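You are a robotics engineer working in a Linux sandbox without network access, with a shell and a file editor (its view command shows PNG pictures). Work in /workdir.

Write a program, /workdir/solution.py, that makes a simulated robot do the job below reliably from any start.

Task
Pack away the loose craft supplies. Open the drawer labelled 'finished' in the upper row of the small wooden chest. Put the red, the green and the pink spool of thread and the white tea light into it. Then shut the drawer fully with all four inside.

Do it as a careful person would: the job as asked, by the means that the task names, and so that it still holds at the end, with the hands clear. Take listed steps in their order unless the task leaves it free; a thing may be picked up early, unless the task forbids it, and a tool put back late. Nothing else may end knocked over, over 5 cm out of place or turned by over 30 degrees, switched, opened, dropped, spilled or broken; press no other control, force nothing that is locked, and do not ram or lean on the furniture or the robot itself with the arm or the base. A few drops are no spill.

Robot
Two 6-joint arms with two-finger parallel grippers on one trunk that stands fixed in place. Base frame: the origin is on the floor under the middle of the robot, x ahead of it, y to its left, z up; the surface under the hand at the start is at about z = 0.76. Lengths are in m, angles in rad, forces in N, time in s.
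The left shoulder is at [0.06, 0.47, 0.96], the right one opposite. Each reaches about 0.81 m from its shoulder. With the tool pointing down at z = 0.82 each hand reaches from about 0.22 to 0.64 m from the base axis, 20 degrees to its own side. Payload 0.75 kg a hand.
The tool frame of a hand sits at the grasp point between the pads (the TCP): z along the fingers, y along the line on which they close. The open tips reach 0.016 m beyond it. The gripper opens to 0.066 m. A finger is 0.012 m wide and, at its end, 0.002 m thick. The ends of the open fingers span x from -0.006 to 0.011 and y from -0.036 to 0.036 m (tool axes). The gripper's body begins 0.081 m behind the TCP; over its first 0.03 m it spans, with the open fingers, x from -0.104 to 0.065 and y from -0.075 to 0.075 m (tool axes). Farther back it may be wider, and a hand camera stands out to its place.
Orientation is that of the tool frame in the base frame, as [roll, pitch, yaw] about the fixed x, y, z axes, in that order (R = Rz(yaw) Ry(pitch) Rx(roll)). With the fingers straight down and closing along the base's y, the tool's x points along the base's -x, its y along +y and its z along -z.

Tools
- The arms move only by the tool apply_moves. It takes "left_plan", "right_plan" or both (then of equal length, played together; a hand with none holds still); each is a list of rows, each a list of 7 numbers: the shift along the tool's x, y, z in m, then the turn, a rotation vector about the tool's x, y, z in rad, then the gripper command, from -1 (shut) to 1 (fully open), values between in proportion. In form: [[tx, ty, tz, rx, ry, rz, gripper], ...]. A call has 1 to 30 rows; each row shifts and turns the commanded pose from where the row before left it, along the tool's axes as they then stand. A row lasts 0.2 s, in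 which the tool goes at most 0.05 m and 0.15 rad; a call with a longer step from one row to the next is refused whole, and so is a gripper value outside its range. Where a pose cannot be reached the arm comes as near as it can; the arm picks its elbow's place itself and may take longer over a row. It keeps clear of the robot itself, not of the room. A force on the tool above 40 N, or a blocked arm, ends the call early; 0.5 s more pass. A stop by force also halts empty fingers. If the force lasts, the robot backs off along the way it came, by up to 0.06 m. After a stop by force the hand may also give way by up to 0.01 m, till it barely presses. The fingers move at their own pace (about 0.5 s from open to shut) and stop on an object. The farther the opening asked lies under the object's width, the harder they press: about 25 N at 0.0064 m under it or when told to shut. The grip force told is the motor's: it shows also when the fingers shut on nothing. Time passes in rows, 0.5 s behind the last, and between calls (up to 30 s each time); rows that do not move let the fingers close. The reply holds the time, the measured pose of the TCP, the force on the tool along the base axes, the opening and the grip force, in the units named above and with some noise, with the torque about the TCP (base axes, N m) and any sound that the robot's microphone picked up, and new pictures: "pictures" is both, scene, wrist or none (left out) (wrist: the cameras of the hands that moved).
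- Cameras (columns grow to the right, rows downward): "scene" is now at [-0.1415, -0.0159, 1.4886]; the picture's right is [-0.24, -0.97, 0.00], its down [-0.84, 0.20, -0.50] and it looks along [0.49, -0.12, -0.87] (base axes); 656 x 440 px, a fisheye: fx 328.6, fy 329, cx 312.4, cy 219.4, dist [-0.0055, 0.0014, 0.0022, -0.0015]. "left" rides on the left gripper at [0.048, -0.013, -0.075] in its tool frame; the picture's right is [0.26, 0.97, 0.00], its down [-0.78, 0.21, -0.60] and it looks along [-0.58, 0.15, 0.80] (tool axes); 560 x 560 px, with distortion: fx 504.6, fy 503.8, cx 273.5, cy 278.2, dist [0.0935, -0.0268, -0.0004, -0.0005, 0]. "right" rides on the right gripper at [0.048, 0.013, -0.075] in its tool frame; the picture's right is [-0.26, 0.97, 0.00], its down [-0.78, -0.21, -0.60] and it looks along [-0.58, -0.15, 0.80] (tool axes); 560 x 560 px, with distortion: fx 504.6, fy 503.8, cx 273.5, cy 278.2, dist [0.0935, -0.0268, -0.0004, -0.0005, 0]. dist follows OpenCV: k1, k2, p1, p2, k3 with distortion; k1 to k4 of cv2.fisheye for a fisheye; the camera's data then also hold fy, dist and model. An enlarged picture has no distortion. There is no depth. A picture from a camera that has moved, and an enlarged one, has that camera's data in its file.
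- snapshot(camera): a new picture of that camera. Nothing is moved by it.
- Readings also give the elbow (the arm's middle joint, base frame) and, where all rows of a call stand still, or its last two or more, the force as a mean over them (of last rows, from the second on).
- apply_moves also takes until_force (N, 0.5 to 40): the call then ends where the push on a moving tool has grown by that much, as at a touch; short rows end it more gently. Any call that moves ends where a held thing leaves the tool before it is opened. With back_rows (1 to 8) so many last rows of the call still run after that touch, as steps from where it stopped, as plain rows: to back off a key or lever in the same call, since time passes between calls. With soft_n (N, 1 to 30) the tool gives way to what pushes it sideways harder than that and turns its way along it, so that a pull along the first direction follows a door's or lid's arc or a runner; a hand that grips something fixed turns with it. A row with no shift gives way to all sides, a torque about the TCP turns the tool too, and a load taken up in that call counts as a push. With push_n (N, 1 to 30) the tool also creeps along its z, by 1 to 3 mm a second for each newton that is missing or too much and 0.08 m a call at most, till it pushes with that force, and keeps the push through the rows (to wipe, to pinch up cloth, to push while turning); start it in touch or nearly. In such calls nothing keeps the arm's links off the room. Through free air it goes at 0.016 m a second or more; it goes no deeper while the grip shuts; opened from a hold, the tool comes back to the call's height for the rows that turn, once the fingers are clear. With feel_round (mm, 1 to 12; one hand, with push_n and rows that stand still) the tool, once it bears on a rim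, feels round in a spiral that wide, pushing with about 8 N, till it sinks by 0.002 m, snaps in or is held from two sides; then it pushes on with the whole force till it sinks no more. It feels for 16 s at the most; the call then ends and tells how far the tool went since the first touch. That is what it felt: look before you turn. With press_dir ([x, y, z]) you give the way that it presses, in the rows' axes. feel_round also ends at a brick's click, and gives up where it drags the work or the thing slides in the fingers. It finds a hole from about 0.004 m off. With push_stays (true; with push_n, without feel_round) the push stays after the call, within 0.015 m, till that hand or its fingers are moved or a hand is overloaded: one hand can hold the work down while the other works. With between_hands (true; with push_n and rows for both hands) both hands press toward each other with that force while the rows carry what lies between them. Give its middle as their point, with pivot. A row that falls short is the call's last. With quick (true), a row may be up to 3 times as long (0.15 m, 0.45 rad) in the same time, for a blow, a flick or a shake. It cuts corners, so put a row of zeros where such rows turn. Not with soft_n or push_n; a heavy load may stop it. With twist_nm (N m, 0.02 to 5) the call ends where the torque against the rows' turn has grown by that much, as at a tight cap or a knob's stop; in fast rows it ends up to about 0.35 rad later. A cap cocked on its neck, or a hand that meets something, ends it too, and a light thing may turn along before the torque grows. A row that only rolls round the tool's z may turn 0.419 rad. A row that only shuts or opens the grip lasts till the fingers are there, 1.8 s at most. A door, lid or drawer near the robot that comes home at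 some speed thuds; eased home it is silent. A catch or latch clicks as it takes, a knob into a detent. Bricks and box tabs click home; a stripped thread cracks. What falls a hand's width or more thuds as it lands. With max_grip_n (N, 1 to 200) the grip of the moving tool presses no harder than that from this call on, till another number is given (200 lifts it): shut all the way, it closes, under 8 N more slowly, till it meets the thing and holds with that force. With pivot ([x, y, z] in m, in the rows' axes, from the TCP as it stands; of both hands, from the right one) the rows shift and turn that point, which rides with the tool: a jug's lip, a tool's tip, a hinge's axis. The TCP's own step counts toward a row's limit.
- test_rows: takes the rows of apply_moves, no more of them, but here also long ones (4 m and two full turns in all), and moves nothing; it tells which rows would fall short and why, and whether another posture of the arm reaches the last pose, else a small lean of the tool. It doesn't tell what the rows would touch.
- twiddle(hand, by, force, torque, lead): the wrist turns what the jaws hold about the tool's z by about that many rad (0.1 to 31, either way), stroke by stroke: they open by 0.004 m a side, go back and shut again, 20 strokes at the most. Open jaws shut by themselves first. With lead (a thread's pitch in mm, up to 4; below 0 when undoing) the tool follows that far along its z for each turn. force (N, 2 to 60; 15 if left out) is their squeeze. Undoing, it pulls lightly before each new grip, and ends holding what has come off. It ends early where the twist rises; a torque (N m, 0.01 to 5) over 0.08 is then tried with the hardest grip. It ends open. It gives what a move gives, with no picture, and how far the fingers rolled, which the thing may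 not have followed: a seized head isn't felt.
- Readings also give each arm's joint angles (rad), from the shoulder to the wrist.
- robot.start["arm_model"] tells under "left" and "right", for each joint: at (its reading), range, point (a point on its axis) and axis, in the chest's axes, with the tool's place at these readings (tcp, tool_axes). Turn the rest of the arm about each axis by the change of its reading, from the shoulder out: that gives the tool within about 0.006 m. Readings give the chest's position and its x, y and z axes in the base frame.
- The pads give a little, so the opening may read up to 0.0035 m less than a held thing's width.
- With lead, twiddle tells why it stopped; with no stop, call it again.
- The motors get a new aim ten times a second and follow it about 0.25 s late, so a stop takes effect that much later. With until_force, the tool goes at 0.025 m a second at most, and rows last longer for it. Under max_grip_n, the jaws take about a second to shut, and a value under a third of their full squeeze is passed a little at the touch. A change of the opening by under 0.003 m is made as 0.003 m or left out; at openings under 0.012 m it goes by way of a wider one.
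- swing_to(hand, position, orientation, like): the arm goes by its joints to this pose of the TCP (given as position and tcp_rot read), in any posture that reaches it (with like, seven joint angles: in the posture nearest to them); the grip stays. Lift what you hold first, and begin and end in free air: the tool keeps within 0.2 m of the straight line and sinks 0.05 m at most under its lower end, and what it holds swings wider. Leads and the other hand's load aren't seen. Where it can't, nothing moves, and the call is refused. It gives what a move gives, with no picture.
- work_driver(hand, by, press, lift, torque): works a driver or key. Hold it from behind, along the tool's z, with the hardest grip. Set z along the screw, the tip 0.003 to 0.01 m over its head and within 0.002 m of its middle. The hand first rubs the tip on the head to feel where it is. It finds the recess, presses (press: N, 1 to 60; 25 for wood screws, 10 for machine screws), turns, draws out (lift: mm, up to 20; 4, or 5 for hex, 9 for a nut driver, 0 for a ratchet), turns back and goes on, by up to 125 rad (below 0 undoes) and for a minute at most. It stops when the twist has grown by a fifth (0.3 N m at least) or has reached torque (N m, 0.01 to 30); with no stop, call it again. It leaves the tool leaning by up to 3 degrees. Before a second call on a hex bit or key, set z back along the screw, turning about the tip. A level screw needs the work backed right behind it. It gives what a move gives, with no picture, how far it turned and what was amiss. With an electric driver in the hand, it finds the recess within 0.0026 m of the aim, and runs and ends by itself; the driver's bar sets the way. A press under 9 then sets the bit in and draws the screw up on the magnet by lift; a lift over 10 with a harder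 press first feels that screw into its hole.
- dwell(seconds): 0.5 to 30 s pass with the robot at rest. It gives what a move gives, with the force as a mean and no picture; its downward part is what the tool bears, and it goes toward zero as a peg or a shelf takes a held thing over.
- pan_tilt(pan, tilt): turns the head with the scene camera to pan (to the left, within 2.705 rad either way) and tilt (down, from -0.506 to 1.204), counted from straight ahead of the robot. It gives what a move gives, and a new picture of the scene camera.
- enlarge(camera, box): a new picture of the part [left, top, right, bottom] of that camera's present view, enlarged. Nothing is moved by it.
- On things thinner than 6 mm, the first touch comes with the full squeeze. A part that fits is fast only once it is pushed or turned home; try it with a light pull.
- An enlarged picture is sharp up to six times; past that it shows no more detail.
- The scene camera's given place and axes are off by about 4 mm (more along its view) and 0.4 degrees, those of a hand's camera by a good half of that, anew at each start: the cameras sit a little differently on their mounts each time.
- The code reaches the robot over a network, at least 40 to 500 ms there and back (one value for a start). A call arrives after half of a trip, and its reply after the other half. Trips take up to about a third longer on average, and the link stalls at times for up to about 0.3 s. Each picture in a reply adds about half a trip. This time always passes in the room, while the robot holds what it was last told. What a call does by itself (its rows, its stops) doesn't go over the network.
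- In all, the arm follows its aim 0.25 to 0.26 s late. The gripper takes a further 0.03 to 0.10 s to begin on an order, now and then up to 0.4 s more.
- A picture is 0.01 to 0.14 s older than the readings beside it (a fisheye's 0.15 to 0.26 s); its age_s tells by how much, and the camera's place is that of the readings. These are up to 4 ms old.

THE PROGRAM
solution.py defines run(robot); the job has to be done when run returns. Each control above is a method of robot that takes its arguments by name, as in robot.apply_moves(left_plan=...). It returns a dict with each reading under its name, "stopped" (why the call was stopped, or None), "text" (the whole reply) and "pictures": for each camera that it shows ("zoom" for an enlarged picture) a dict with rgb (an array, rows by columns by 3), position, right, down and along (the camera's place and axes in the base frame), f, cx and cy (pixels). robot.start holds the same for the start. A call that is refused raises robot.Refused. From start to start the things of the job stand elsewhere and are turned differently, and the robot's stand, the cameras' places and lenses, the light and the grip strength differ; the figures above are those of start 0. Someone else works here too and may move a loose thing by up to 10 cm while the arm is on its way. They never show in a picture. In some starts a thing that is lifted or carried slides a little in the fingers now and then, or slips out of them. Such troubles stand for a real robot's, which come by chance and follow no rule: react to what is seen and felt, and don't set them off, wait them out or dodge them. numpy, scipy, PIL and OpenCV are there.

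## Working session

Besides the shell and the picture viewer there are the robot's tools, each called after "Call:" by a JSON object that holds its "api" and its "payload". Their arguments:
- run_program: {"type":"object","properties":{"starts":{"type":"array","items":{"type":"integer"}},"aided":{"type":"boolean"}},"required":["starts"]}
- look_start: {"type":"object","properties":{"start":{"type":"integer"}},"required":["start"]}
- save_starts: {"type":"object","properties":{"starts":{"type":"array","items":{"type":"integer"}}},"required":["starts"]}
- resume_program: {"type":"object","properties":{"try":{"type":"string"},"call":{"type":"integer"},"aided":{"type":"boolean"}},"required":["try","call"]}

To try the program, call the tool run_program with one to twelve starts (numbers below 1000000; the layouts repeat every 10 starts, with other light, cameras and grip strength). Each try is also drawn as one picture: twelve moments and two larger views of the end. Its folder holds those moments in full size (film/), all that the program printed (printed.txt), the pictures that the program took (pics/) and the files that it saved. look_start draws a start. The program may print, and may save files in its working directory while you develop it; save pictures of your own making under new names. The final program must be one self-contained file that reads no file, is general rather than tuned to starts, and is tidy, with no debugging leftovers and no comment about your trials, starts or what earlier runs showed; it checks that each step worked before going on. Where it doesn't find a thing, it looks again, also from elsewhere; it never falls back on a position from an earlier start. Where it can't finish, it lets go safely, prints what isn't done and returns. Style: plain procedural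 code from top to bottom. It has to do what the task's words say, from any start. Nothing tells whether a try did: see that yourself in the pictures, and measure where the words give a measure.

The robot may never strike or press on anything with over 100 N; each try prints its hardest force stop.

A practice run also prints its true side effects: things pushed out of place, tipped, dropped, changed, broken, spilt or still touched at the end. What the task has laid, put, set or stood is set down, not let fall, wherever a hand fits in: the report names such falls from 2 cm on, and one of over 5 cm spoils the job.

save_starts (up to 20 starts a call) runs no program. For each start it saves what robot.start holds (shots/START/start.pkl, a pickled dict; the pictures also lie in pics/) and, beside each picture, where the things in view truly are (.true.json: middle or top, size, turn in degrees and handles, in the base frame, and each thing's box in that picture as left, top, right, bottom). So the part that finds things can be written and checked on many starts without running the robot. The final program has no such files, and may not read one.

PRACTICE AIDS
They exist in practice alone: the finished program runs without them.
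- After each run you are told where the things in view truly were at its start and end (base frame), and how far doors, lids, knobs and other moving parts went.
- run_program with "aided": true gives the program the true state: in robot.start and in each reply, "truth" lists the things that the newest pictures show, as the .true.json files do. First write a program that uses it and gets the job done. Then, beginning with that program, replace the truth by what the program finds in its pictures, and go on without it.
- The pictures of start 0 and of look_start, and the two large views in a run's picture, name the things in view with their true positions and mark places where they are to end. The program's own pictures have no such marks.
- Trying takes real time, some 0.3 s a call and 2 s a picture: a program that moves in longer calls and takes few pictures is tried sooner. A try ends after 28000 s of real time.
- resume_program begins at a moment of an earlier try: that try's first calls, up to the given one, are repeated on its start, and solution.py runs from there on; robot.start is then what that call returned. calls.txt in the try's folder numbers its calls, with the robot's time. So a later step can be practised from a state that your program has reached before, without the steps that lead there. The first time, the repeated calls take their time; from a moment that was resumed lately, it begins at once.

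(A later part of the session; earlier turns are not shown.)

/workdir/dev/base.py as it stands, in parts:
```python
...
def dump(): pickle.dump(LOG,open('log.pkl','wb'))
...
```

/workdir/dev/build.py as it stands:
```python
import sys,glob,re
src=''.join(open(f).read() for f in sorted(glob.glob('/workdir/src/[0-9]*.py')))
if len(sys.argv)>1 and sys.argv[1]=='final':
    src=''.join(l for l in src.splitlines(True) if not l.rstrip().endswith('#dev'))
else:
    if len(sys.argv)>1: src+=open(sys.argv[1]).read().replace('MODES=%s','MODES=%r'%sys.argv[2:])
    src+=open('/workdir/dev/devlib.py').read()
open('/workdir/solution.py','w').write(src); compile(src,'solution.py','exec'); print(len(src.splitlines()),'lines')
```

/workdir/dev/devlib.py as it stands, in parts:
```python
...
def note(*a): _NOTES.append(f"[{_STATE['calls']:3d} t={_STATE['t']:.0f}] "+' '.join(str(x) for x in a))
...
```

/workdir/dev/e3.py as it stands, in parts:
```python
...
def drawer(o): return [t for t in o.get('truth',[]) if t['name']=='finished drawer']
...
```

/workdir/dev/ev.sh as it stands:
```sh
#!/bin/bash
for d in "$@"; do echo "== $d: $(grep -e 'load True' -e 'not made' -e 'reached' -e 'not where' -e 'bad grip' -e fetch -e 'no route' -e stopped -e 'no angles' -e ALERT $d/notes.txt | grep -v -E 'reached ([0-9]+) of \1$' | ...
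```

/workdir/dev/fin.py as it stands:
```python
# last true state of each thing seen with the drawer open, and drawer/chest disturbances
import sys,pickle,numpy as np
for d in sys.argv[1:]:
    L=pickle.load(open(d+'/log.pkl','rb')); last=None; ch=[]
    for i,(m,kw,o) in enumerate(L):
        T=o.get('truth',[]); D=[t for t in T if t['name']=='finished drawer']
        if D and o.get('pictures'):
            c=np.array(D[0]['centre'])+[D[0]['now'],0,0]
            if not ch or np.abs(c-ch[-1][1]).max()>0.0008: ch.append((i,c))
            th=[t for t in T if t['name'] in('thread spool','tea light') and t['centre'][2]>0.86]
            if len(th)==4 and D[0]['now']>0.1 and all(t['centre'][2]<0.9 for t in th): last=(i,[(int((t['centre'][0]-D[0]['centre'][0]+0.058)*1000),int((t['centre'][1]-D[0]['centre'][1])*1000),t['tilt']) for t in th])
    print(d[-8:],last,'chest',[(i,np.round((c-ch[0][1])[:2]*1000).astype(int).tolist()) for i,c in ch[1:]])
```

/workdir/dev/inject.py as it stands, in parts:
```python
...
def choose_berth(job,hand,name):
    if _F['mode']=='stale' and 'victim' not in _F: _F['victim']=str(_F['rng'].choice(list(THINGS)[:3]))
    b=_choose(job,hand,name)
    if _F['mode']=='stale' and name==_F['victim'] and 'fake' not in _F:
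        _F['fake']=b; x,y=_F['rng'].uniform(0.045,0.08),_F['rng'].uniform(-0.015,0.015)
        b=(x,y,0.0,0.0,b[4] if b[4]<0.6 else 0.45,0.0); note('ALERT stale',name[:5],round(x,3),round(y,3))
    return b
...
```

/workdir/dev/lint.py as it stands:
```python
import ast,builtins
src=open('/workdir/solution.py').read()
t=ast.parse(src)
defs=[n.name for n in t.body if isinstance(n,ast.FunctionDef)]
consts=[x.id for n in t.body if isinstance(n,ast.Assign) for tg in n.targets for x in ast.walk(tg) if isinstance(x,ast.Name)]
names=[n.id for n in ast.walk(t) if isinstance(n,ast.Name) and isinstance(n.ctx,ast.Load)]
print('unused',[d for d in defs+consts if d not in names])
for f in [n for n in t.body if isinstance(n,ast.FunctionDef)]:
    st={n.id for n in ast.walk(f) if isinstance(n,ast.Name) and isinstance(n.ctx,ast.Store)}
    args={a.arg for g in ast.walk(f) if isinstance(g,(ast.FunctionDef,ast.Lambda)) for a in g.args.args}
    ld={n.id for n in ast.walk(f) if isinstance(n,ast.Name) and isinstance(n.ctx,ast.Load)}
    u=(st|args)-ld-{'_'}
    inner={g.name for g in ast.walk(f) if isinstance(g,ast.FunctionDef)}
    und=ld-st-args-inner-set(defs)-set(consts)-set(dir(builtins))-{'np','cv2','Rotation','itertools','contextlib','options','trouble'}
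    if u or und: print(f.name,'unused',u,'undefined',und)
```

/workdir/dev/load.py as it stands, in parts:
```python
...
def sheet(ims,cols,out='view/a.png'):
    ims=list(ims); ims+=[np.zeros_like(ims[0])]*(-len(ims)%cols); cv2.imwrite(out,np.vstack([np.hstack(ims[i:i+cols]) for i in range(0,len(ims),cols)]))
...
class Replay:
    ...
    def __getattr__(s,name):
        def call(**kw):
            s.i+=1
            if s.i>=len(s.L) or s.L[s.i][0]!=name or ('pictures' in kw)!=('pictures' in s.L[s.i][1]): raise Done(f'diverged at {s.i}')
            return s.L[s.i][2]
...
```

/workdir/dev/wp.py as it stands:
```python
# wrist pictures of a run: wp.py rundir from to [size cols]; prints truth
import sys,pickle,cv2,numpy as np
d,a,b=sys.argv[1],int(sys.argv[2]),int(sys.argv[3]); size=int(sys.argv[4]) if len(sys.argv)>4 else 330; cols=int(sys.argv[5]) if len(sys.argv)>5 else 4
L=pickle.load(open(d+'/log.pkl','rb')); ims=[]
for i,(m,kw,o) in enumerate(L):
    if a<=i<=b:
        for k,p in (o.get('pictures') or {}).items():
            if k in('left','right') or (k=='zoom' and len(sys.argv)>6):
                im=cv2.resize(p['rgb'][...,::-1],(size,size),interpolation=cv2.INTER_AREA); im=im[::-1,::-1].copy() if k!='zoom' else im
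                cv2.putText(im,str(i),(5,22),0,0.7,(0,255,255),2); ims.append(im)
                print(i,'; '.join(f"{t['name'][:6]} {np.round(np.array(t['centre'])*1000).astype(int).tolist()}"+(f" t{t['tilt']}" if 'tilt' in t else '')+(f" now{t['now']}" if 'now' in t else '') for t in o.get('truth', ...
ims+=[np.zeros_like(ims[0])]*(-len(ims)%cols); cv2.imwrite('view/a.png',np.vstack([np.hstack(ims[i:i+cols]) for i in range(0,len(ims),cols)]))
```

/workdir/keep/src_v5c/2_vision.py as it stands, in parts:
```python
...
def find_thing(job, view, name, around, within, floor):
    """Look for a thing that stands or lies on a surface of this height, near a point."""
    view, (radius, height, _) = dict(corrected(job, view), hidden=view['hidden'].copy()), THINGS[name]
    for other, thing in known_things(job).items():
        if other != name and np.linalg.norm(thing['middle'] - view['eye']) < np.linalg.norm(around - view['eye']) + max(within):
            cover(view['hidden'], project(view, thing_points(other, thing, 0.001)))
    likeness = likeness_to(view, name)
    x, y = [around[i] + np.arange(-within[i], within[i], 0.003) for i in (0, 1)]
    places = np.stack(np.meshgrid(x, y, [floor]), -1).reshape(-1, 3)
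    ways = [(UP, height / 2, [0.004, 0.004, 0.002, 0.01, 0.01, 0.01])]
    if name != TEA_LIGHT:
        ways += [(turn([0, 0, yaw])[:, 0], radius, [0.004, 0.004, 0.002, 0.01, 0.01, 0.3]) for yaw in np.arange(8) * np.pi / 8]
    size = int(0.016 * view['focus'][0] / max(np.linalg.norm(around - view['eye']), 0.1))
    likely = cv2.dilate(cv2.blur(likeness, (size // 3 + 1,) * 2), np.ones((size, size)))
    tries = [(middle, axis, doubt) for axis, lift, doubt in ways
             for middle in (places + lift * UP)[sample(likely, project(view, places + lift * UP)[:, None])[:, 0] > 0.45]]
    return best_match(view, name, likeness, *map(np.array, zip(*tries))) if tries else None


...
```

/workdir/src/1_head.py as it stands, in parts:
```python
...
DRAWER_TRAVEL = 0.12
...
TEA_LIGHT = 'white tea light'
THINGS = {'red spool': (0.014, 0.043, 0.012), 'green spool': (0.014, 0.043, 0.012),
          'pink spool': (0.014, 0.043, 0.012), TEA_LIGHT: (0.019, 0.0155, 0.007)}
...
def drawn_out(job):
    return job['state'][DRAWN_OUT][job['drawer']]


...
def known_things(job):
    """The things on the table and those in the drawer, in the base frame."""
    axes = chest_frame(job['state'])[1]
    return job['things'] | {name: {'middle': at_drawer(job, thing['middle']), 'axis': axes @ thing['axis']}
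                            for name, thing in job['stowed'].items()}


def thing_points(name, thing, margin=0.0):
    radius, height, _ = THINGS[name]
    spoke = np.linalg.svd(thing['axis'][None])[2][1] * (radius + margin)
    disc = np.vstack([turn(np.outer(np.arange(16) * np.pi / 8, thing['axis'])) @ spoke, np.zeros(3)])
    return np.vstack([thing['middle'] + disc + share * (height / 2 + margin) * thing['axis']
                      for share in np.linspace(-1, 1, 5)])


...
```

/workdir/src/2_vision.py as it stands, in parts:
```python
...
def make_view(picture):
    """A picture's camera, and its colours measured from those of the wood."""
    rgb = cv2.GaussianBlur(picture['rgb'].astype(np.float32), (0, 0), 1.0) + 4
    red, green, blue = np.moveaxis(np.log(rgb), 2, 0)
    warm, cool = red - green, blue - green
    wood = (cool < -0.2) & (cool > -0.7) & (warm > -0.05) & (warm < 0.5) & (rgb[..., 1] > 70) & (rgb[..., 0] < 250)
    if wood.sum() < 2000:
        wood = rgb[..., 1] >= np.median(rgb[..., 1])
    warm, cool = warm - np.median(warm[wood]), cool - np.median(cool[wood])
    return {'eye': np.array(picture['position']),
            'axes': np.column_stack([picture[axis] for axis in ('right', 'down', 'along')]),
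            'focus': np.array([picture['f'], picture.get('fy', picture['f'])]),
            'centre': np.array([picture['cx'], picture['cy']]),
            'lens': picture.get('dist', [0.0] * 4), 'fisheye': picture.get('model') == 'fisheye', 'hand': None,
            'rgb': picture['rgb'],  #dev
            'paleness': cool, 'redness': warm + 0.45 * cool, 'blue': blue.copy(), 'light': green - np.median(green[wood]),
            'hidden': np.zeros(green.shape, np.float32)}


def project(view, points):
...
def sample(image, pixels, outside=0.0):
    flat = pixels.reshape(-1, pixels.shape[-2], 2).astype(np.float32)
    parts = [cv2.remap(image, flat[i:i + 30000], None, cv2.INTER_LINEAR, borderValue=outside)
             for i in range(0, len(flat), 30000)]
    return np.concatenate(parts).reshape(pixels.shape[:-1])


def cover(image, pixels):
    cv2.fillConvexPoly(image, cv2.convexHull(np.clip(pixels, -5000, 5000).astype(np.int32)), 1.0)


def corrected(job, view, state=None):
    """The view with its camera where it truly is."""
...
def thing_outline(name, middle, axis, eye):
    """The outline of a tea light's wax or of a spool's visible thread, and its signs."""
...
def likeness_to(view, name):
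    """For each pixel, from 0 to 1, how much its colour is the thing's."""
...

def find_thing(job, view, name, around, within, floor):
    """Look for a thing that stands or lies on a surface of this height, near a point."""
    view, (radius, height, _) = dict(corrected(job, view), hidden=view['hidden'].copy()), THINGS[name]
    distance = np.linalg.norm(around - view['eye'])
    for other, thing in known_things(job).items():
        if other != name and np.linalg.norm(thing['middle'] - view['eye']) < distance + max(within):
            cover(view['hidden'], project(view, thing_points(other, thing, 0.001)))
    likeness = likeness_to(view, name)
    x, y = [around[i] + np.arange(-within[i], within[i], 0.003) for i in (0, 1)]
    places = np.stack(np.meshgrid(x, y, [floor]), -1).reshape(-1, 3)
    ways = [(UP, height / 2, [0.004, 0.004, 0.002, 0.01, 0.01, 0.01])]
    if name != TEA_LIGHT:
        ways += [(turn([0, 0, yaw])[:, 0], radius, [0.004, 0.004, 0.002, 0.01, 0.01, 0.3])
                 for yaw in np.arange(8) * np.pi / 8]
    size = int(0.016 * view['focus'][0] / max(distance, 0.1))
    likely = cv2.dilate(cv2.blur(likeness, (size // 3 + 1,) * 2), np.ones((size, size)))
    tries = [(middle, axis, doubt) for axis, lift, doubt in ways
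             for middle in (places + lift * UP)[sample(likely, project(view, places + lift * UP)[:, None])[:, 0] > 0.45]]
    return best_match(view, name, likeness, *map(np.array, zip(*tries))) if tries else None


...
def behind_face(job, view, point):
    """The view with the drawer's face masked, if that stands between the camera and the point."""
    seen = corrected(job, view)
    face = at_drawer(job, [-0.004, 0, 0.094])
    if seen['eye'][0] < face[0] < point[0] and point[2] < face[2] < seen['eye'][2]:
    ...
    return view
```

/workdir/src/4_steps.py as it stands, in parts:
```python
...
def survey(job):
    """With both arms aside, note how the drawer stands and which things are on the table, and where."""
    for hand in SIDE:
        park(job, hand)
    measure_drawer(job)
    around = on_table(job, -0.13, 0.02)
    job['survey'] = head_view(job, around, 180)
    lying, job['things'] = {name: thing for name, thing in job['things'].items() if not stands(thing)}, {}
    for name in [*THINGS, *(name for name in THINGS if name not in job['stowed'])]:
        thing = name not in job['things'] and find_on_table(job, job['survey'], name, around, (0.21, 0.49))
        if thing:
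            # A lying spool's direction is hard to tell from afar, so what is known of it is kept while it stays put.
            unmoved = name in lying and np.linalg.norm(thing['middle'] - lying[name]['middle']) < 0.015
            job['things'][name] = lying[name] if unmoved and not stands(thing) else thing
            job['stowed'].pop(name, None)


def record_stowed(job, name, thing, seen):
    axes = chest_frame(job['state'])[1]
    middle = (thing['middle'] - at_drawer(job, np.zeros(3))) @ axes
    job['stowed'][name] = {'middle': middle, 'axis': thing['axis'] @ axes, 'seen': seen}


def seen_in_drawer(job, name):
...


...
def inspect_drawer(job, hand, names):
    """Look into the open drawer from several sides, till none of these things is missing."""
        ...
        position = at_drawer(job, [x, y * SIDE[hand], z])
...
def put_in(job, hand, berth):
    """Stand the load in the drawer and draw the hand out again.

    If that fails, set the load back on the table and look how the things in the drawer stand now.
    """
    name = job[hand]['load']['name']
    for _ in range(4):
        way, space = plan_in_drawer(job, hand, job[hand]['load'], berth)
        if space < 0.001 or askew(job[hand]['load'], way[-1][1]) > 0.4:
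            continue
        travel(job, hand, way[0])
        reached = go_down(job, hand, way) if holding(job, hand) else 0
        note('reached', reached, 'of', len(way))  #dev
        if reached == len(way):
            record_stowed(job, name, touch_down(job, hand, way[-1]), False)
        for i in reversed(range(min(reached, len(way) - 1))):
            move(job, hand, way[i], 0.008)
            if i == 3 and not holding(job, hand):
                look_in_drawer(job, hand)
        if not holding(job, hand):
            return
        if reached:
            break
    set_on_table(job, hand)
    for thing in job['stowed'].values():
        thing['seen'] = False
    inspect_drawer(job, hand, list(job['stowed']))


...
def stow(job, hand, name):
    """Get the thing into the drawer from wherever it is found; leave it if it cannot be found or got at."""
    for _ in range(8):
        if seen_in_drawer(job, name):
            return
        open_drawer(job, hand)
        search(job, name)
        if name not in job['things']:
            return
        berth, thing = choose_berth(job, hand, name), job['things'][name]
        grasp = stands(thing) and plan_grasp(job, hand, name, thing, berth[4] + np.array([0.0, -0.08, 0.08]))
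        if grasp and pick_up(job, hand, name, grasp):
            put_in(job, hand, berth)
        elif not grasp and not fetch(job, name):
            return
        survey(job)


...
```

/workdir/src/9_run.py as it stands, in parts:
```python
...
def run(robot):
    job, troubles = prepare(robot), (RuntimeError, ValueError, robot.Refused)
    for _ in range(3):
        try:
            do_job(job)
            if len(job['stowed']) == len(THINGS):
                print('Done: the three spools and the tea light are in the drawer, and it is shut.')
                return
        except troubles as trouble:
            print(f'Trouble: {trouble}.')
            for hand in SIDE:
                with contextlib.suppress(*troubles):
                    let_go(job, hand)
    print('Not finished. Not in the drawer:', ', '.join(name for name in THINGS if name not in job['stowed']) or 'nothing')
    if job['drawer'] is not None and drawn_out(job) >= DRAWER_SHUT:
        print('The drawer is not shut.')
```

```bash
cd /workdir && cat > /tmp/pres.py <<'E'
exec(open('/workdir/dev/load.py').read())
def presence(job,name,shift=np.zeros(3)):
    thing=known_things(job)[name]; mid=thing['middle']+shift
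    view=corrected(job,behind_face(job,job['survey'],mid)); hid=view['hidden'].copy()
    for other,t in known_things(job).items():
        if other!=name and np.linalg.norm(t['middle']-view['eye'])<np.linalg.norm(mid-view['eye']):
            cover(hid,project(view,thing_points(other,t,0.002)))
    loop=project(view,thing_outline(name,mid,thing['axis'],view['eye'])[0])
    inner=np.vstack([loop.mean(0)+s*(loop-loop.mean(0)) for s in (0.3,0.6)])
    free=sample(hid,inner,1.0)<0.01
    return int(free.sum()), float(sample(likeness_to(view,name),inner)[free].mean()) if free.any() else -1
rows=[]
for f in sorted(glob.glob('/tmp/sv_*.pkl')):
    for i,job,T in pickle.load(open(f,'rb')):
        for name in job['stowed']:
            th=known_things(job)[name]
            c=[np.linalg.norm(np.array(t['centre'])[:2]-th['middle'][:2]) for t in T if t['name']==('tea light' if name==TEA_LIGHT else 'thread spool')]
            n,l=presence(job,name)
            alt=[presence(job,name,np.array([*s,0])) for s in ((0,0.02),(0,-0.02),(0.025,0),(-0.025,0))]
            rows.append((f[8:-4],i,name[:5],round(min(c,default=9)*1000),n,round(l,2),round(th['axis'][2],1),alt))
pickle.dump(rows,open('/tmp/pres.pkl','wb'))
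for nm in ('red s','green','pink ','white'):
    r=[x for x in rows if x[2]==nm]; ok=[x for x in r if x[3]<8]; 
    print(nm,len(r),'free pct',np.percentile([x[4] for x in r],[0,10,50,100]),'in place likeness',np.percentile([x[5] for x in ok if x[4]>=12] or [0],[0,5,25,50,100]).round(2), 'n',sum(x[4]>=12 for x in ok))
    for k in range(4):
        a=[x[7][k][1] for x in ok if x[7][k][0]>=12]; print('    shifted',k,len(a),np.percentile(a or [0],[0,50,90,100]).round(2))
for x in rows:
    if x[4]>=12 and (x[5]<0.5 or x[3]>=8): print(x[:7])
E
python3 /tmp/pres.py
```

```text
red s 111 free pct [ 0.  2. 39. 88.] in place likeness [0.42 0.89 0.97 0.99 1.  ] n 69
    shifted 0 32 [0.   0.12 0.15 0.24]
    shifted 1 72 [0.   0.06 0.1  0.22]
    shifted 2 84 [0.   0.04 0.08 0.14]
    shifted 3 59 [0.   0.13 0.17 0.26]
green 95 free pct [ 0.  0. 88. 88.] in place likeness [0.82 0.97 0.99 0.99 1.  ] n 58
    shifted 0 51 [0.02 0.07 0.14 0.18]
    shifted 1 58 [0.   0.05 0.23 0.59]
    shifted 2 65 [0.   0.04 0.07 0.1 ]
    shifted 3 27 [0.14 0.39 0.43 0.51]
pink  63 free pct [ 0.  58.4 70.  88. ] in place likeness [0.81 0.93 0.97 0.99 1.  ] n 49
    shifted 0 48 [0.   0.13 0.27 0.41]
    shifted 1 50 [0.   0.14 0.31 0.45]
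    shifted 2 51 [0.   0.03 0.1  0.11]
    shifted 3 14 [0.01 0.31 0.75 0.78]
white 28 free pct [ 0.   0.  47.5 88. ] in place likeness [0.75 0.75 0.76 0.77 0.79] n 14
    shifted 0 13 [0.32 0.33 0.74 0.81]
    shifted 1 14 [0.19 0.34 0.34 0.48]
    shifted 2 20 [0.   0.07 0.37 0.49]
    shifted 3 0 [0. 0. 0. 0.]
('021_start354', 85, 'red s', 10, 88, 0.99, np.float64(1.0))
('021_start354', 105, 'red s', 10, 88, 0.99, np.float64(1.0))
('021_start354', 136, 'red s', 10, 88, 0.98, np.float64(1.0))
('021_start354', 177, 'red s', 11, 86, 0.99, np.float64(1.0))
('021_start354', 177, 'pink ', 16, 22, 0.29, np.float64(1.0))
('021_start354', 216, 'red s', 12, 88, 0.91, np.float64(1.0))
('021_start354', 216, 'pink ', 16, 22, 0.27, np.float64(1.0))
('021_start354', 216, 'white', 8, 42, 0.77, np.float64(1.0))
('021_start355', 342, 'pink ', 8, 88, 0.99, np.float64(1.0))
('022_start503', 215, 'green', 32, 88, 0.0, np.float64(1.0))
('022_start504', 87, 'red s', 8, 88, 1.0, np.float64(1.0))
('022_start504', 127, 'red s', 9, 44, 0.99, np.float64(1.0))
('022_start504', 127, 'green', 9, 88, 1.0, np.float64(1.0))
('022_start504', 163, 'red s', 9, 15, 0.98, np.float64(1.0))
('022_start504', 163, 'green', 9, 88, 1.0, np.float64(1.0))
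('022_start504', 174, 'red s', 9, 15, 0.98, np.float64(1.0))
('022_start504', 174, 'green', 9, 88, 1.0, np.float64(1.0))
('022_start504', 213, 'red s', 9, 21, 0.99, np.float64(1.0))
('022_start504', 213, 'green', 10, 88, 1.0, np.float64(1.0))
('022_start505', 133, 'red s', 8, 14, 0.99, np.float64(1.0))
('022_start505', 209, 'red s', 8, 14, 0.98, np.float64(1.0))
('022_start507', 145, 'red s', 9, 45, 0.99, np.float64(1.0))
('022_start507', 182, 'red s', 9, 25, 0.99, np.float64(1.0))
('022_start507', 222, 'red s', 9, 39, 0.98, np.float64(1.0))
('022_start507', 222, 'green', 10, 82, 0.99, np.float64(1.0))
('022_start507', 222, 'pink ', 8, 72, 0.99, np.float64(1.0))
('022_start508', 261, 'green', 8, 88, 0.99, np.float64(1.0))
('022_start509', 84, 'red s', 8, 88, 0.99, np.float64(1.0))
('023_start510', 130, 'green', 29, 88, 0.0, np.float64(1.0))
('023_start510', 141, 'green', 29, 88, 0.0, np.float64(1.0))
('023_start510', 181, 'green', 29, 88, 0.0, np.float64(1.0))
('023_start512', 150, 'red s', 8, 31, 0.98, np.float64(1.0))
('023_start512', 150, 'pink ', 22, 60, 0.02, np.float64(1.0))
('023_start512', 172, 'red s', 8, 31, 0.98, np.float64(1.0))
('023_start512', 172, 'pink ', 22, 61, 0.02, np.float64(1.0))
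('023_start512', 224, 'red s', 7, 32, 0.43, np.float64(1.0))
('023_start512', 224, 'pink ', 11, 62, 0.21, np.float64(1.0))
('023_start512', 226, 'red s', 7, 32, 0.42, np.float64(1.0))
('023_start512', 226, 'pink ', 11, 62, 0.22, np.float64(1.0))
('023_start512', 342, 'red s', 8, 30, 0.62, np.float64(1.0))
('023_start512', 342, 'pink ', 12, 62, 0.25, np.float64(1.0))
('023_start514', 114, 'red s', 9, 88, 1.0, np.float64(1.0))
('023_start514', 154, 'red s', 9, 36, 1.0, np.float64(1.0))
('023_start514', 154, 'green', 10, 88, 1.0, np.float64(1.0))
('023_start514', 190, 'red s', 9, 32, 0.98, np.float64(1.0))
('023_start514', 190, 'green', 10, 88, 1.0, np.float64(1.0))
('023_start514', 190, 'pink ', 12, 60, 1.0, np.float64(1.0))
('023_start514', 227, 'red s', 9, 31, 0.99, np.float64(1.0))
('023_start514', 227, 'green', 10, 88, 1.0, np.float64(1.0))
('023_start514', 227, 'pink ', 10, 61, 0.99, np.float64(1.0))
('023_start515', 132, 'green', 25, 88, 0.0, np.float64(1.0))
('023_start515', 248, 'white', 8, 88, 0.89, np.float64(1.0))
('023_start516', 121, 'green', 31, 88, 0.0, np.float64(1.0))
```

```bash
cd /workdir && python3 - <<'E'
def sub(p,pairs):
    s=open(p).read()
    for a,b in pairs:
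        assert s.count(a)==1,(p,a,s.count(a))
        s=s.replace(a,b)
    open(p,'w').write(s)
sub('src/2_vision.py',[
('''def find_thing(job, view, name, around, within, floor):
    """Look for a thing that stands or lies on a surface of this height, near a point."""
    view, (radius, height, _) = dict(corrected(job, view), hidden=view['hidden'].copy()), THINGS[name]
    distance = np.linalg.norm(around - view['eye'])
    for other, thing in known_things(job).items():
        if other != name and np.linalg.norm(thing['middle'] - view['eye']) < distance + max(within):
            cover(view['hidden'], project(view, thing_points(other, thing, 0.001)))
    likeness = likeness_to(view, name)
''','''def behind_others(job, view, name, point, beyond):
    """The corrected view with the other things masked, but for those that stand this far beyond the point."""
    view = dict(corrected(job, view), hidden=view['hidden'].copy())
    for other, thing in known_things(job).items():
        if other != name and np.linalg.norm(thing['middle'] - view['eye']) < np.linalg.norm(point - view['eye']) + beyond:
            cover(view['hidden'], project(view, thing_points(other, thing, 0.001)))
    return view


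def find_thing(job, view, name, around, within, floor):
    """Look for a thing that stands or lies on a surface of this height, near a point."""
    view = behind_others(job, view, name, around, max(within))
    likeness, (radius, height, _) = likeness_to(view, name), THINGS[name]
'''),
("max(distance, 0.1))","max(np.linalg.norm(around - view['eye']), 0.1))"),
])
open('src/2_vision.py','a').write('''

def displaced(job, view, name):
    """Whether the view shows something else where this thing should stand in the drawer."""
    thing = known_things(job)[name]
    view = behind_others(job, behind_face(job, view, thing['middle']), name, thing['middle'], 0.0)
    loop = project(view, thing_outline(name, thing['middle'], thing['axis'], view['eye'])[0])
    inner = np.vstack([loop.mean(0) + scale * (loop - loop.mean(0)) for scale in (0.3, 0.6)])
    free = sample(view['hidden'], inner, 1.0) < 0.01
    return free.sum() >= 8 and sample(likeness_to(view, name), inner)[free].mean() < 0.6
''')
sub('src/4_steps.py',[
('''    """With both arms aside, note how the drawer stands and which things are on the table, and where."""
''','''    """With both arms aside, find how the drawer stands, what is on the table, and what has moved in the drawer."""
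'''),
("""            job['stowed'].pop(name, None)


def record_stowed""","""            job['stowed'].pop(name, None)
    for name, thing in job['stowed'].items():
        if drawn_out(job) > DRAWER_TRAVEL - 0.005 and displaced(job, job['survey'], name):
            note('ALERT displaced', name[:5])  #dev
            thing['seen'] = False


def record_stowed"""),
("""    If that fails, set the load back on the table and look how the things in the drawer stand now.
""","""    If that fails, set the load back on the table; the things in the drawer then have to be seen anew.
"""),
("""        thing['seen'] = False
    inspect_drawer(job, hand, list(job['stowed']))
""","""        thing['seen'] = False
"""),
("""            return
        berth, thing = choose_berth(job, hand, name), job['things'][name]
""","""            return
        inspect_drawer(job, hand, job['stowed'])
        berth, thing = choose_berth(job, hand, name), job['things'][name]
"""),
])
sub('src/9_run.py',[
("""            if len(job['stowed']) == len(THINGS):
                print('Done: the three spools and the tea light are in the drawer, and it is shut.')
                return
""","""            if len(job['stowed']) == len(THINGS):
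                print('Done: the three spools and the tea light were put into the drawer, and it is shut.')
                for name in THINGS:
                    if not seen_in_drawer(job, name):
                        print(f'The {name} could not be made out in the drawer afterwards.')
                return
"""),
])
E
cat > /tmp/pres2.py <<'E'
exec(open('/workdir/dev/load.py').read())
n=0
for f in sorted(glob.glob('/tmp/sv_*.pkl')):
    fl=[]
    for i,job,T in pickle.load(open(f,'rb')):
        for name in job['stowed']:
            n+=1
            if displaced(job,job['survey'],name): fl.append((i,name[:3]))
    if fl: print(f[8:-4],fl)
print(n)
E
python3 /tmp/pres2.py; python3 dev/build.py final; python3 dev/lint.py; python3 dev/build.py dev/inject.py stale
```

```text
021_start354 [(177, 'pin'), (216, 'pin')]
022_start500 [(193, 'red')]
022_start503 [(215, 'gre')]
023_start510 [(130, 'gre'), (141, 'gre'), (181, 'gre')]
023_start512 [(150, 'pin'), (172, 'pin'), (224, 'red'), (224, 'pin'), (226, 'red'), (226, 'pin'), (342, 'red'), (342, 'pin')]
023_start515 [(132, 'gre')]
023_start516 [(121, 'gre')]
297
1535 lines
unused ['run']
1675 lines
```

Call:
{"api": "run_program", "payload": {"starts": [510,512,515,516,531,533], "aided": true}}

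```text
start 510: the program ran to its end; ended at 428 s after 224 calls; force stops 0; side effects: none; picture: runs/027_start510/film.png
truly, at the start (base frame, m): finished drawer middle [0.612, 0.006, 0.891], slid to 0.0005 (shut 0.0, open 0.12); thread spool middle [0.309, -0.06, 0.781], turned -96.0 degrees; thread spool middle [0.354, -0.112, 0.781], turned -109.0 degrees; thread spool middle [0.374, 0.179, 0.781], turned 6.0 degrees; tea light middle [0.457, 0.264, 0.772], turned -61.0 degrees
truly, at the end (base frame, m): finished drawer middle [0.612, 0.006, 0.891], slid to -0.0 (shut 0.0, open 0.12); thread spool middle [0.647, -0.022, 0.893], turned -23.0 degrees; rings drawer middle [0.61, 0.262, 0.891], slid to 0.0014 (shut 0.0, open 0.12)
truly, parts that move: finished drawer slides from 0 (shut) to 120 (open) mm: 0.5 at the start, -0 to 120 on the way, -0 at the end; rings drawer slides from 0 (shut) to 120 (open) mm: 1.4 at the start, 1.4 to 1.4 on the way, 1.4 at the end; circles drawer slides from 0 (shut) to 120 (open) mm: 1 at the start, 1 to 1 on the way, 1 at the end; domes drawer slides from 0 (shut) to 120 (open) mm: 0 at the start, 0 to 0 on the way, 0 at the end; caps drawer slides from 0 (shut) to 120 (open) mm: 0.2 at the start, 0.2 to 0.2 on the way, 0.2 at the end; magnets drawer slides from 0 (shut) to 120 (open) mm: 0.1 at the start, 0.1 to 0.1 on the way, 0.1 at the end
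Done: the three spools and the tea light were put into the drawer, and it is shut.

start 512: the program ran to its end; ended at 481 s after 230 calls; force stops 0; side effects: none; picture: runs/027_start512/film.png
truly, at the start (base frame, m): finished drawer middle [0.612, 0.056, 0.891], slid to 0.0005 (shut 0.0, open 0.12); thread spool middle [0.41, -0.063, 0.781], turned 70.0 degrees; thread spool middle [0.4, -0.123, 0.781], turned 76.0 degrees; thread spool middle [0.429, 0.23, 0.781], turned -131.0 degrees; tea light middle [0.389, 0.084, 0.772], turned -12.0 degrees; circles drawer middle [0.611, 0.184, 0.891], slid to 0.001 (shut 0.0, open 0.12); rings drawer middle [0.61, 0.312, 0.891], slid to 0.0014 (shut 0.0, open 0.12)
truly, at the end (base frame, m): finished drawer middle [0.612, 0.056, 0.891], slid to -0.0 (shut 0.0, open 0.12); rings drawer middle [0.61, 0.312, 0.891], slid to 0.0014 (shut 0.0, open 0.12)
truly, parts that move: finished drawer slides from 0 (shut) to 120 (open) mm: 0.5 at the start, -0 to 120 on the way, -0 at the end; circles drawer slides from 0 (shut) to 120 (open) mm: 1 at the start, 1 to 1 on the way, 1 at the end; rings drawer slides from 0 (shut) to 120 (open) mm: 1.4 at the start, 1.4 to 1.4 on the way, 1.4 at the end; domes drawer slides from 0 (shut) to 120 (open) mm: 0 at the start, 0 to 0 on the way, 0 at the end; caps drawer slides from 0 (shut) to 120 (open) mm: 0.2 at the start, 0.2 to 0.2 on the way, 0.2 at the end; magnets drawer slides from 0 (shut) to 120 (open) mm: 0.1 at the start, 0.1 to 0.1 on the way, 0.1 at the end
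Done: the three spools and the tea light were put into the drawer, and it is shut.

start 515: the program ran to its end; ended at 596 s after 351 calls; force stops 0; side effects: none; picture: runs/027_start515/film.png
truly, at the start (base frame, m): finished drawer middle [0.612, 0.056, 0.891], slid to 0.0005 (shut 0.0, open 0.12); thread spool middle [0.4, -0.056, 0.781], turned -47.0 degrees; thread spool middle [0.322, -0.132, 0.781], turned 141.0 degrees; thread spool middle [0.302, 0.185, 0.781], turned -115.0 degrees; tea light middle [0.379, 0.174, 0.772], turned -87.0 degrees
truly, at the end (base frame, m): finished drawer middle [0.612, 0.057, 0.891], slid to -0.0 (shut 0.0, open 0.12); rings drawer middle [0.61, 0.313, 0.891], slid to 0.0014 (shut 0.0, open 0.12)
truly, parts that move: finished drawer slides from 0 (shut) to 120 (open) mm: 0.5 at the start, -0 to 120 on the way, -0 at the end; rings drawer slides from 0 (shut) to 120 (open) mm: 1.4 at the start, 1.4 to 1.4 on the way, 1.4 at the end; circles drawer slides from 0 (shut) to 120 (open) mm: 1 at the start, 1 to 1 on the way, 1 at the end; domes drawer slides from 0 (shut) to 120 (open) mm: 0 at the start, 0 to 0 on the way, 0 at the end; caps drawer slides from 0 (shut) to 120 (open) mm: 0.2 at the start, 0.2 to 0.2 on the way, 0.2 at the end; magnets drawer slides from 0 (shut) to 120 (open) mm: 0.1 at the start, 0.1 to 0.1 on the way, 0.1 at the end
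Done: the three spools and the tea light were put into the drawer, and it is shut.
The pink spool could not be made out in the drawer afterwards.

start 516: the program ran to its end; ended at 444 s after 265 calls; force stops 0; side effects: none; picture: runs/027_start516/film.png
truly, at the start (base frame, m): finished drawer middle [0.612, 0.106, 0.891], slid to 0.0005 (shut 0.0, open 0.12); thread spool middle [0.387, -0.121, 0.781], turned -133.0 degrees; thread spool middle [0.358, 0.094, 0.781], turned 15.0 degrees; thread spool middle [0.449, 0.416, 0.781], turned 76.0 degrees; tea light middle [0.496, 0.262, 0.772], turned -65.0 degrees
truly, at the end (base frame, m): finished drawer middle [0.612, 0.106, 0.891], slid to -0.0 (shut 0.0, open 0.12); thread spool middle [0.65, 0.114, 0.893], turned -17.0 degrees; rings drawer middle [0.61, 0.362, 0.891], slid to 0.0014 (shut 0.0, open 0.12); circles drawer middle [0.611, 0.234, 0.891], slid to 0.001 (shut 0.0, open 0.12)
truly, parts that move: finished drawer slides from 0 (shut) to 120 (open) mm: 0.5 at the start, 0 to 120 on the way, -0 at the end; rings drawer slides from 0 (shut) to 120 (open) mm: 1.4 at the start, 1.4 to 1.4 on the way, 1.4 at the end; circles drawer slides from 0 (shut) to 120 (open) mm: 1 at the start, 1 to 1 on the way, 1 at the end; domes drawer slides from 0 (shut) to 120 (open) mm: 0 at the start, 0 to 0 on the way, 0 at the end; caps drawer slides from 0 (shut) to 120 (open) mm: 0.2 at the start, 0.2 to 0.2 on the way, 0.2 at the end; magnets drawer slides from 0 (shut) to 120 (open) mm: 0.1 at the start, 0.1 to 0.1 on the way, 0.1 at the end
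Done: the three spools and the tea light were put into the drawer, and it is shut.

start 531: the program ran to its end; ended at 549 s after 311 calls; force stops 0; side effects: none; picture: runs/027_start531/film.png
truly, at the start (base frame, m): finished drawer middle [0.612, 0.056, 0.891], slid to 0.0005 (shut 0.0, open 0.12); thread spool middle [0.472, -0.141, 0.781], turned 49.0 degrees; thread spool middle [0.453, -0.089, 0.781], turned -154.0 degrees; thread spool middle [0.507, 0.234, 0.781], turned 72.0 degrees; tea light middle [0.407, 0.075, 0.772], turned 35.0 degrees; circles drawer middle [0.611, 0.184, 0.891], slid to 0.001 (shut 0.0, open 0.12)
truly, at the end (base frame, m): finished drawer middle [0.611, 0.057, 0.891], slid to -0.0 (shut 0.0, open 0.12); rings drawer middle [0.61, 0.313, 0.891], slid to 0.0014 (shut 0.0, open 0.12)
truly, parts that move: finished drawer slides from 0 (shut) to 120 (open) mm: 0.5 at the start, -0 to 120 on the way, -0 at the end; circles drawer slides from 0 (shut) to 120 (open) mm: 1 at the start, 1 to 1 on the way, 1 at the end; rings drawer slides from 0 (shut) to 120 (open) mm: 1.4 at the start, 1.4 to 1.4 on the way, 1.4 at the end; domes drawer slides from 0 (shut) to 120 (open) mm: 0 at the start, 0 to 0 on the way, 0 at the end; magnets drawer slides from 0 (shut) to 120 (open) mm: 0.1 at the start, 0.1 to 0.3 on the way, 0.3 at the end; caps drawer slides from 0 (shut) to 120 (open) mm: 0.2 at the start, 0.2 to 0.2 on the way, 0.2 at the end
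Done: the three spools and the tea light were put into the drawer, and it is shut.

start 533: the program ran to its end; ended at 426 s after 279 calls; force stops 0; side effects: none; picture: runs/027_start533/film.png
truly, at the start (base frame, m): finished drawer middle [0.612, 0.056, 0.891], slid to 0.0005 (shut 0.0, open 0.12); thread spool middle [0.479, -0.083, 0.781], turned -2.0 degrees; thread spool middle [0.464, -0.006, 0.781], turned 64.0 degrees; thread spool middle [0.288, 0.278, 0.781], turned -18.0 degrees; tea light middle [0.355, 0.135, 0.772], turned -138.0 degrees; circles drawer middle [0.611, 0.184, 0.891], slid to 0.001 (shut 0.0, open 0.12)
truly, at the end (base frame, m): finished drawer middle [0.612, 0.056, 0.891], slid to -0.0 (shut 0.0, open 0.12); rings drawer middle [0.61, 0.312, 0.891], slid to 0.0014 (shut 0.0, open 0.12)
truly, parts that move: finished drawer slides from 0 (shut) to 120 (open) mm: 0.5 at the start, -0 to 120 on the way, -0 at the end; circles drawer slides from 0 (shut) to 120 (open) mm: 1 at the start, 1 to 1 on the way, 1 at the end; rings drawer slides from 0 (shut) to 120 (open) mm: 1.4 at the start, 1.4 to 1.4 on the way, 1.4 at the end; domes drawer slides from 0 (shut) to 120 (open) mm: 0 at the start, 0 to 0 on the way, 0 at the end; caps drawer slides from 0 (shut) to 120 (open) mm: 0.2 at the start, 0.2 to 0.2 on the way, 0.2 at the end; magnets drawer slides from 0 (shut) to 120 (open) mm: 0.1 at the start, 0.1 to 0.1 on the way, 0.1 at the end
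Done: the three spools and the tea light were put into the drawer, and it is shut.
```

```bash
cd /workdir && dev/ev.sh runs/027_*; python3 dev/fin.py runs/027_*; grep -e 'in drawer \[' -e 'match pink' runs/027_start515/notes.txt | tail -22 | cut -c1-190; python3 dev/wp.py runs/027_start515 215 345 230 7 | cut -c1-200 | tail -8
```

```text
== runs/027_start510: 0:ALERT plan stale ['white', 'pink '];80:ALERT stale green 0.078 -0.004;86:not where expected green spool 1 None;
== runs/027_start512: 0:ALERT plan stale ['red s', 'green'];95:load True [10.4  0.  16.9] [-1.3  0.1 -2.8] swing -0.02 30 1.0 0.0241;95:reached 0 of 7;119:ALERT stale pink  0.071 -0.009;154:ALERT displaced green;154:ALERT displaced pink ;154:ALERT inspect;157:fetch white tea light left [0.392 0.092 0.783];200:load not made out;
== runs/027_start515: 0:ALERT plan stale ['pink ', 'white'];54:load True [12.4  0.  16.2] [-0.3  0.2 -4. ] swing -0.07 28 0.9 0.0245;54:reached 0 of 10;81:ALERT stale green 0.074 -0.006;123:ALERT displaced green;123:ALERT inspect;151:load True [ 8.  -0.  17.9] [-0.8  2.1  5.5] swing 0.05 32 0.94 0.0249;151:reached 5 of 7;169:ALERT inspect;195:load not made out;287:load not made out;
== runs/027_start516: 0:ALERT plan stale ['pink ', 'red s'];81:ALERT stale green 0.059 0.0;86:not where expected green spool 1 None;91:fetch green spool left [0.401 0.07  0.801];186:fetch white tea light left [0.493 0.266 0.783];
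== runs/027_start531: 0:ALERT plan stale ['red s', 'green'];38:ALERT stale red s 0.049 0.004;47:fetch red spool right [ 0.471 -0.148  0.802];73:not where expected red spool 1 None;117:fetch green spool right [ 0.454 -0.094  0.802];175:fetch pink spool left [0.506 0.232 0.801];235:fetch white tea light left [0.403 0.073 0.782];
== runs/027_start533: 0:ALERT plan stale ['white', 'red s'];21:fetch green spool left [ 0.463 -0.006  0.802];62:ALERT stale red s 0.051 -0.014;71:fetch red spool right [ 0.477 -0.085  0.802];114:load True [13.6 -0.  15.8] [-0.8 -0.2 -4.2] swing -0.07 30 0.94 0.0243;114:reached 0 of 9;
start510 (214, [(126, -5, 0), (90, 4, 0), (92, -28, 0), (52, -9, 0)]) chest []
start512 (220, [(126, -4, 0), (92, 2, 0), (62, -15, 0), (66, 29, 0)]) chest []
start515 (341, [(127, -1, 0), (70, -6, 0), (84, -37, 0), (37, 9, 0)]) chest [(36, [0, 1])]
start516 (256, [(126, -4, 0), (95, 7, 0), (83, -32, 0), (54, -3, 0)]) chest []
start531 (302, [(127, -5, 0), (85, 5, 0), (81, -31, 0), (47, -3, 0)]) chest [(35, [-1, 1])]
start533 (267, [(125, -5, 0), (91, 8, 0), (81, -34, 0), (52, -3, 0)]) chest [(255, [-1, 0])]
[217 t=355]   match pink 
[217 t=355] in drawer [('red s', [0.125, 0.0, 0.035], 1.0, True), ('green', [0.068, -0.007, 0.035], 1.0, True), ('pink ', [0.082, -0.037, 0.037], 1.0, False)]
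[240 t=397]   match pink  [0.5206 0.0137 0.8911] az1.00 18 0.50 f0.65 (9 0.43)
[240 t=397] in drawer [('red s', [0.129, 0.001, 0.035], 1.0, True), ('green', [0.072, -0.006, 0.036], 1.0, True), ('pink ', [0.082, -0.037, 0.037], 1.0, False)]
[251 t=413]   match pink  [ 0.618  -0.4435  0.7729] az0.00 8 0.40 f0.53 (4 0.17)
[255 t=424]   match pink  [0.5173 0.0134 0.8916] az1.00 14 0.70 f0.71 (11 0.42)
[255 t=424] in drawer [('red s', [0.127, 0.0, 0.035], 1.0, True), ('green', [0.069, -0.007, 0.035], 1.0, True), ('pink ', [0.082, -0.037, 0.037], 1.0, False)]
[258 t=428]   match pink  [0.5069 0.015  0.8842] az-0.00 16 0.44 f0.45 (14 0.39)
[258 t=428] in drawer [('red s', [0.13, 0.0, 0.035], 1.0, True), ('green', [0.072, -0.006, 0.034], 1.0, True), ('pink ', [0.082, -0.037, 0.037], 1.0, False)]
[261 t=435]   match pink 
[261 t=435] in drawer [('red s', [0.125, -0.001, 0.035], 1.0, True), ('green', [0.067, -0.008, 0.036], 1.0, True), ('pink ', [0.082, -0.037, 0.037], 1.0, False)]
[294 t=484] in drawer [('red s', [0.128, 0.001, 0.034], 1.0, True), ('green', [0.07, -0.006, 0.035], 1.0, True), ('pink ', [0.082, -0.037, 0.037], 1.0, False), ('white', [0.034, 0.01, 0.023]
[303 t=502]   match pink  [0.5129 0.0076 0.8915] az1.00 13 0.50 f0.72 (11 0.44)
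[303 t=502] in drawer [('red s', [0.127, -0.0, 0.035], 1.0, True), ('green', [0.068, -0.007, 0.036], 1.0, True), ('pink ', [0.082, -0.037, 0.037], 1.0, False), ('white', [0.034, 0.01, 0.023]
[306 t=506]   match pink  [0.5139 0.0116 0.8918] az1.00 12 0.33 f0.55 (12 0.33)
[306 t=506] in drawer [('red s', [0.127, 0.001, 0.035], 1.0, True), ('green', [0.07, -0.006, 0.034], 1.0, True), ('pink ', [0.082, -0.037, 0.037], 1.0, False), ('white', [0.035, 0.01, 0.023]
[309 t=512]   match pink 
[309 t=512] in drawer [('red s', [0.125, -0.0, 0.035], 1.0, True), ('green', [0.067, -0.007, 0.035], 1.0, True), ('pink ', [0.082, -0.037, 0.037], 1.0, False), ('white', [0.035, 0.013, 0.027
[323 t=540]   match pink  [0.5191 0.0139 0.8914] az1.00 19 0.53 f0.61 (12 0.57)
[323 t=540] in drawer [('red s', [0.128, 0.001, 0.035], 1.0, True), ('green', [0.067, -0.007, 0.035], 1.0, True), ('pink ', [0.082, -0.037, 0.037], 1.0, False), ('white', [0.035, 0.013, 0.02
[331 t=552]   match pink 
[334 t=557]   match pink  [ 0.6198 -0.4445  0.7727] az-0.00 8 0.38 f0.52 (7 0.25)
316 finish [493, 57, 891] now0.1184; thread [562, 56, 893] t0; thread [505, 50, 893] t0; thread [519, 20, 893] t0; tea li [473, 66, 884] t0; findin [639, 185, 860] t0
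319 finish [493, 57, 891] now0.1184; thread [562, 56, 893] t0; thread [505, 50, 893] t0; thread [519, 20, 893] t0; tea li [473, 66, 884] t0; findin [639, 185, 860] t0
323 finish [493, 57, 891] now0.1184; thread [562, 56, 893] t0; thread [505, 50, 893] t0; thread [519, 20, 893] t0; tea li [473, 66, 884] t0; findin [639, 185, 860] t0
328 finish [493, 57, 891] now0.1184; thread [562, 56, 893] t0; thread [505, 50, 893] t0; thread [519, 20, 893] t0; tea li [473, 66, 884] t0; findin [639, 185, 860] t0
331 finish [493, 57, 891] now0.1184; thread [562, 56, 893] t0; thread [505, 50, 893] t0; thread [519, 20, 893] t0; tea li [473, 66, 884] t0
334 finish [493, 57, 891] now0.1184; thread [562, 56, 893] t0; thread [505, 50, 893] t0; thread [519, 20, 893] t0; tea li [473, 66, 884] t0
338 finish [493, 57, 891] now0.1184; thread [562, 56, 893] t0; thread [505, 50, 893] t0; thread [519, 20, 893] t0; tea li [473, 66, 884] t0; findin [639, 185, 860] t0
341 finish [493, 57, 891] now0.1184; thread [562, 56, 893] t0; thread [505, 50, 893] t0; thread [519, 20, 893] t0; tea li [473, 66, 884] t0; findin [639, 185, 860] t0
```

View /workdir/view/a.png

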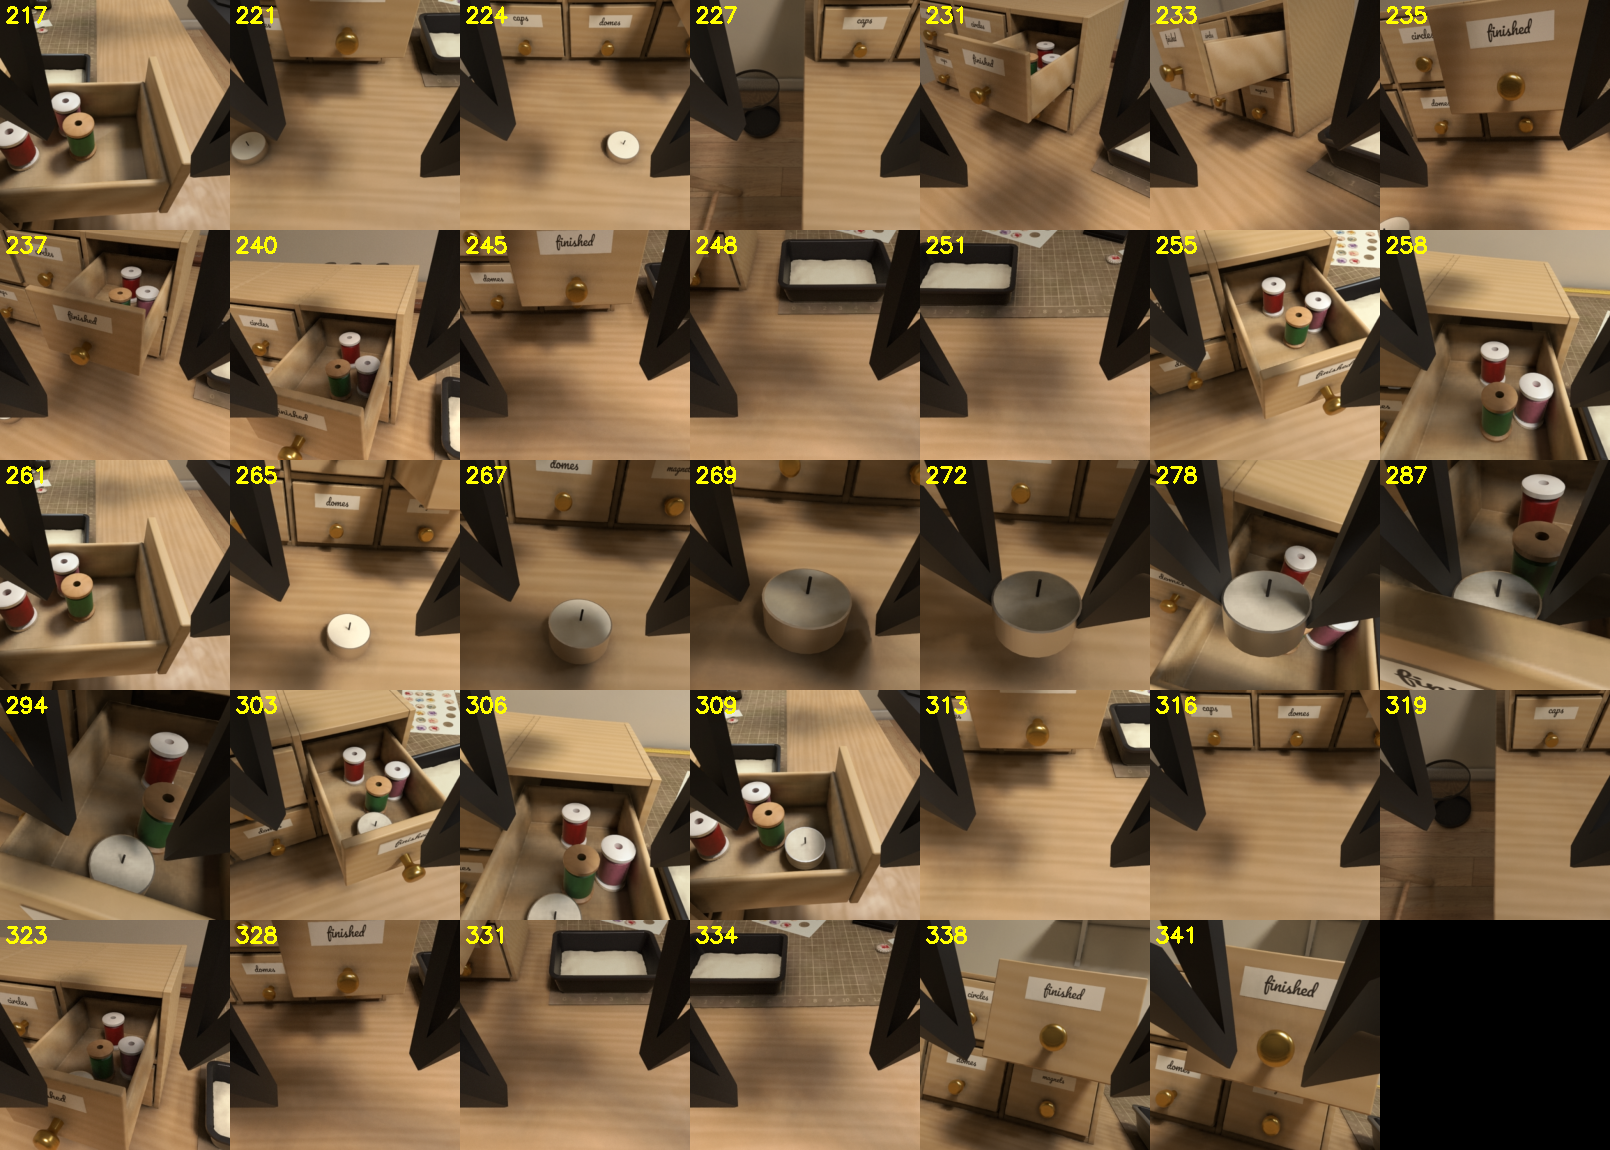

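```bash
cd /workdir && cat > /tmp/lk.py <<'E'
exec(open('/workdir/dev/load.py').read())
L=pickle.load(open('runs/027_start515/log.pkl','rb')); ims=[]
for i,h,(cx,cy) in ((258,'left',(112,145)),(306,'left',(180,125)),(255,'left',(160,360)),(240,'right',(228,220))):
    p=L[i][2]['pictures'][h]; v=make_view(p); v['hand']=h
    l=likeness_to(v,'pink spool')
    b=lambda a: np.uint8(np.clip(a,0,1)*255)[...,None].repeat(3,2)
    row=[p['rgb'][...,::-1],b(l),b(v['redness']/0.8),b(0.5+v['paleness']/0.6)]
    ims+= [cv2.resize(x[::-1,::-1].copy(),(260,260),interpolation=cv2.INTER_AREA) for x in row]
    m=(v['redness']>0.15)&(v['redness']-0.6*v['paleness']<0.4)&(v['paleness']>0.05)
    print(i,m.sum(),np.percentile(v['redness'][m],[10,50,90]).round(2),np.percentile(v['paleness'][m],[10,50,90]).round(2))
sheet(ims,4)
E
python3 /tmp/lk.py
```

```text
258 3544 [0.31 0.51 0.57] [0.15 0.35 0.42]
306 3584 [0.3  0.5  0.57] [0.15 0.35 0.42]
255 1849 [0.21 0.48 0.55] [0.18 0.36 0.44]
240 1465 [0.25 0.46 0.52] [0.1  0.21 0.27]
```

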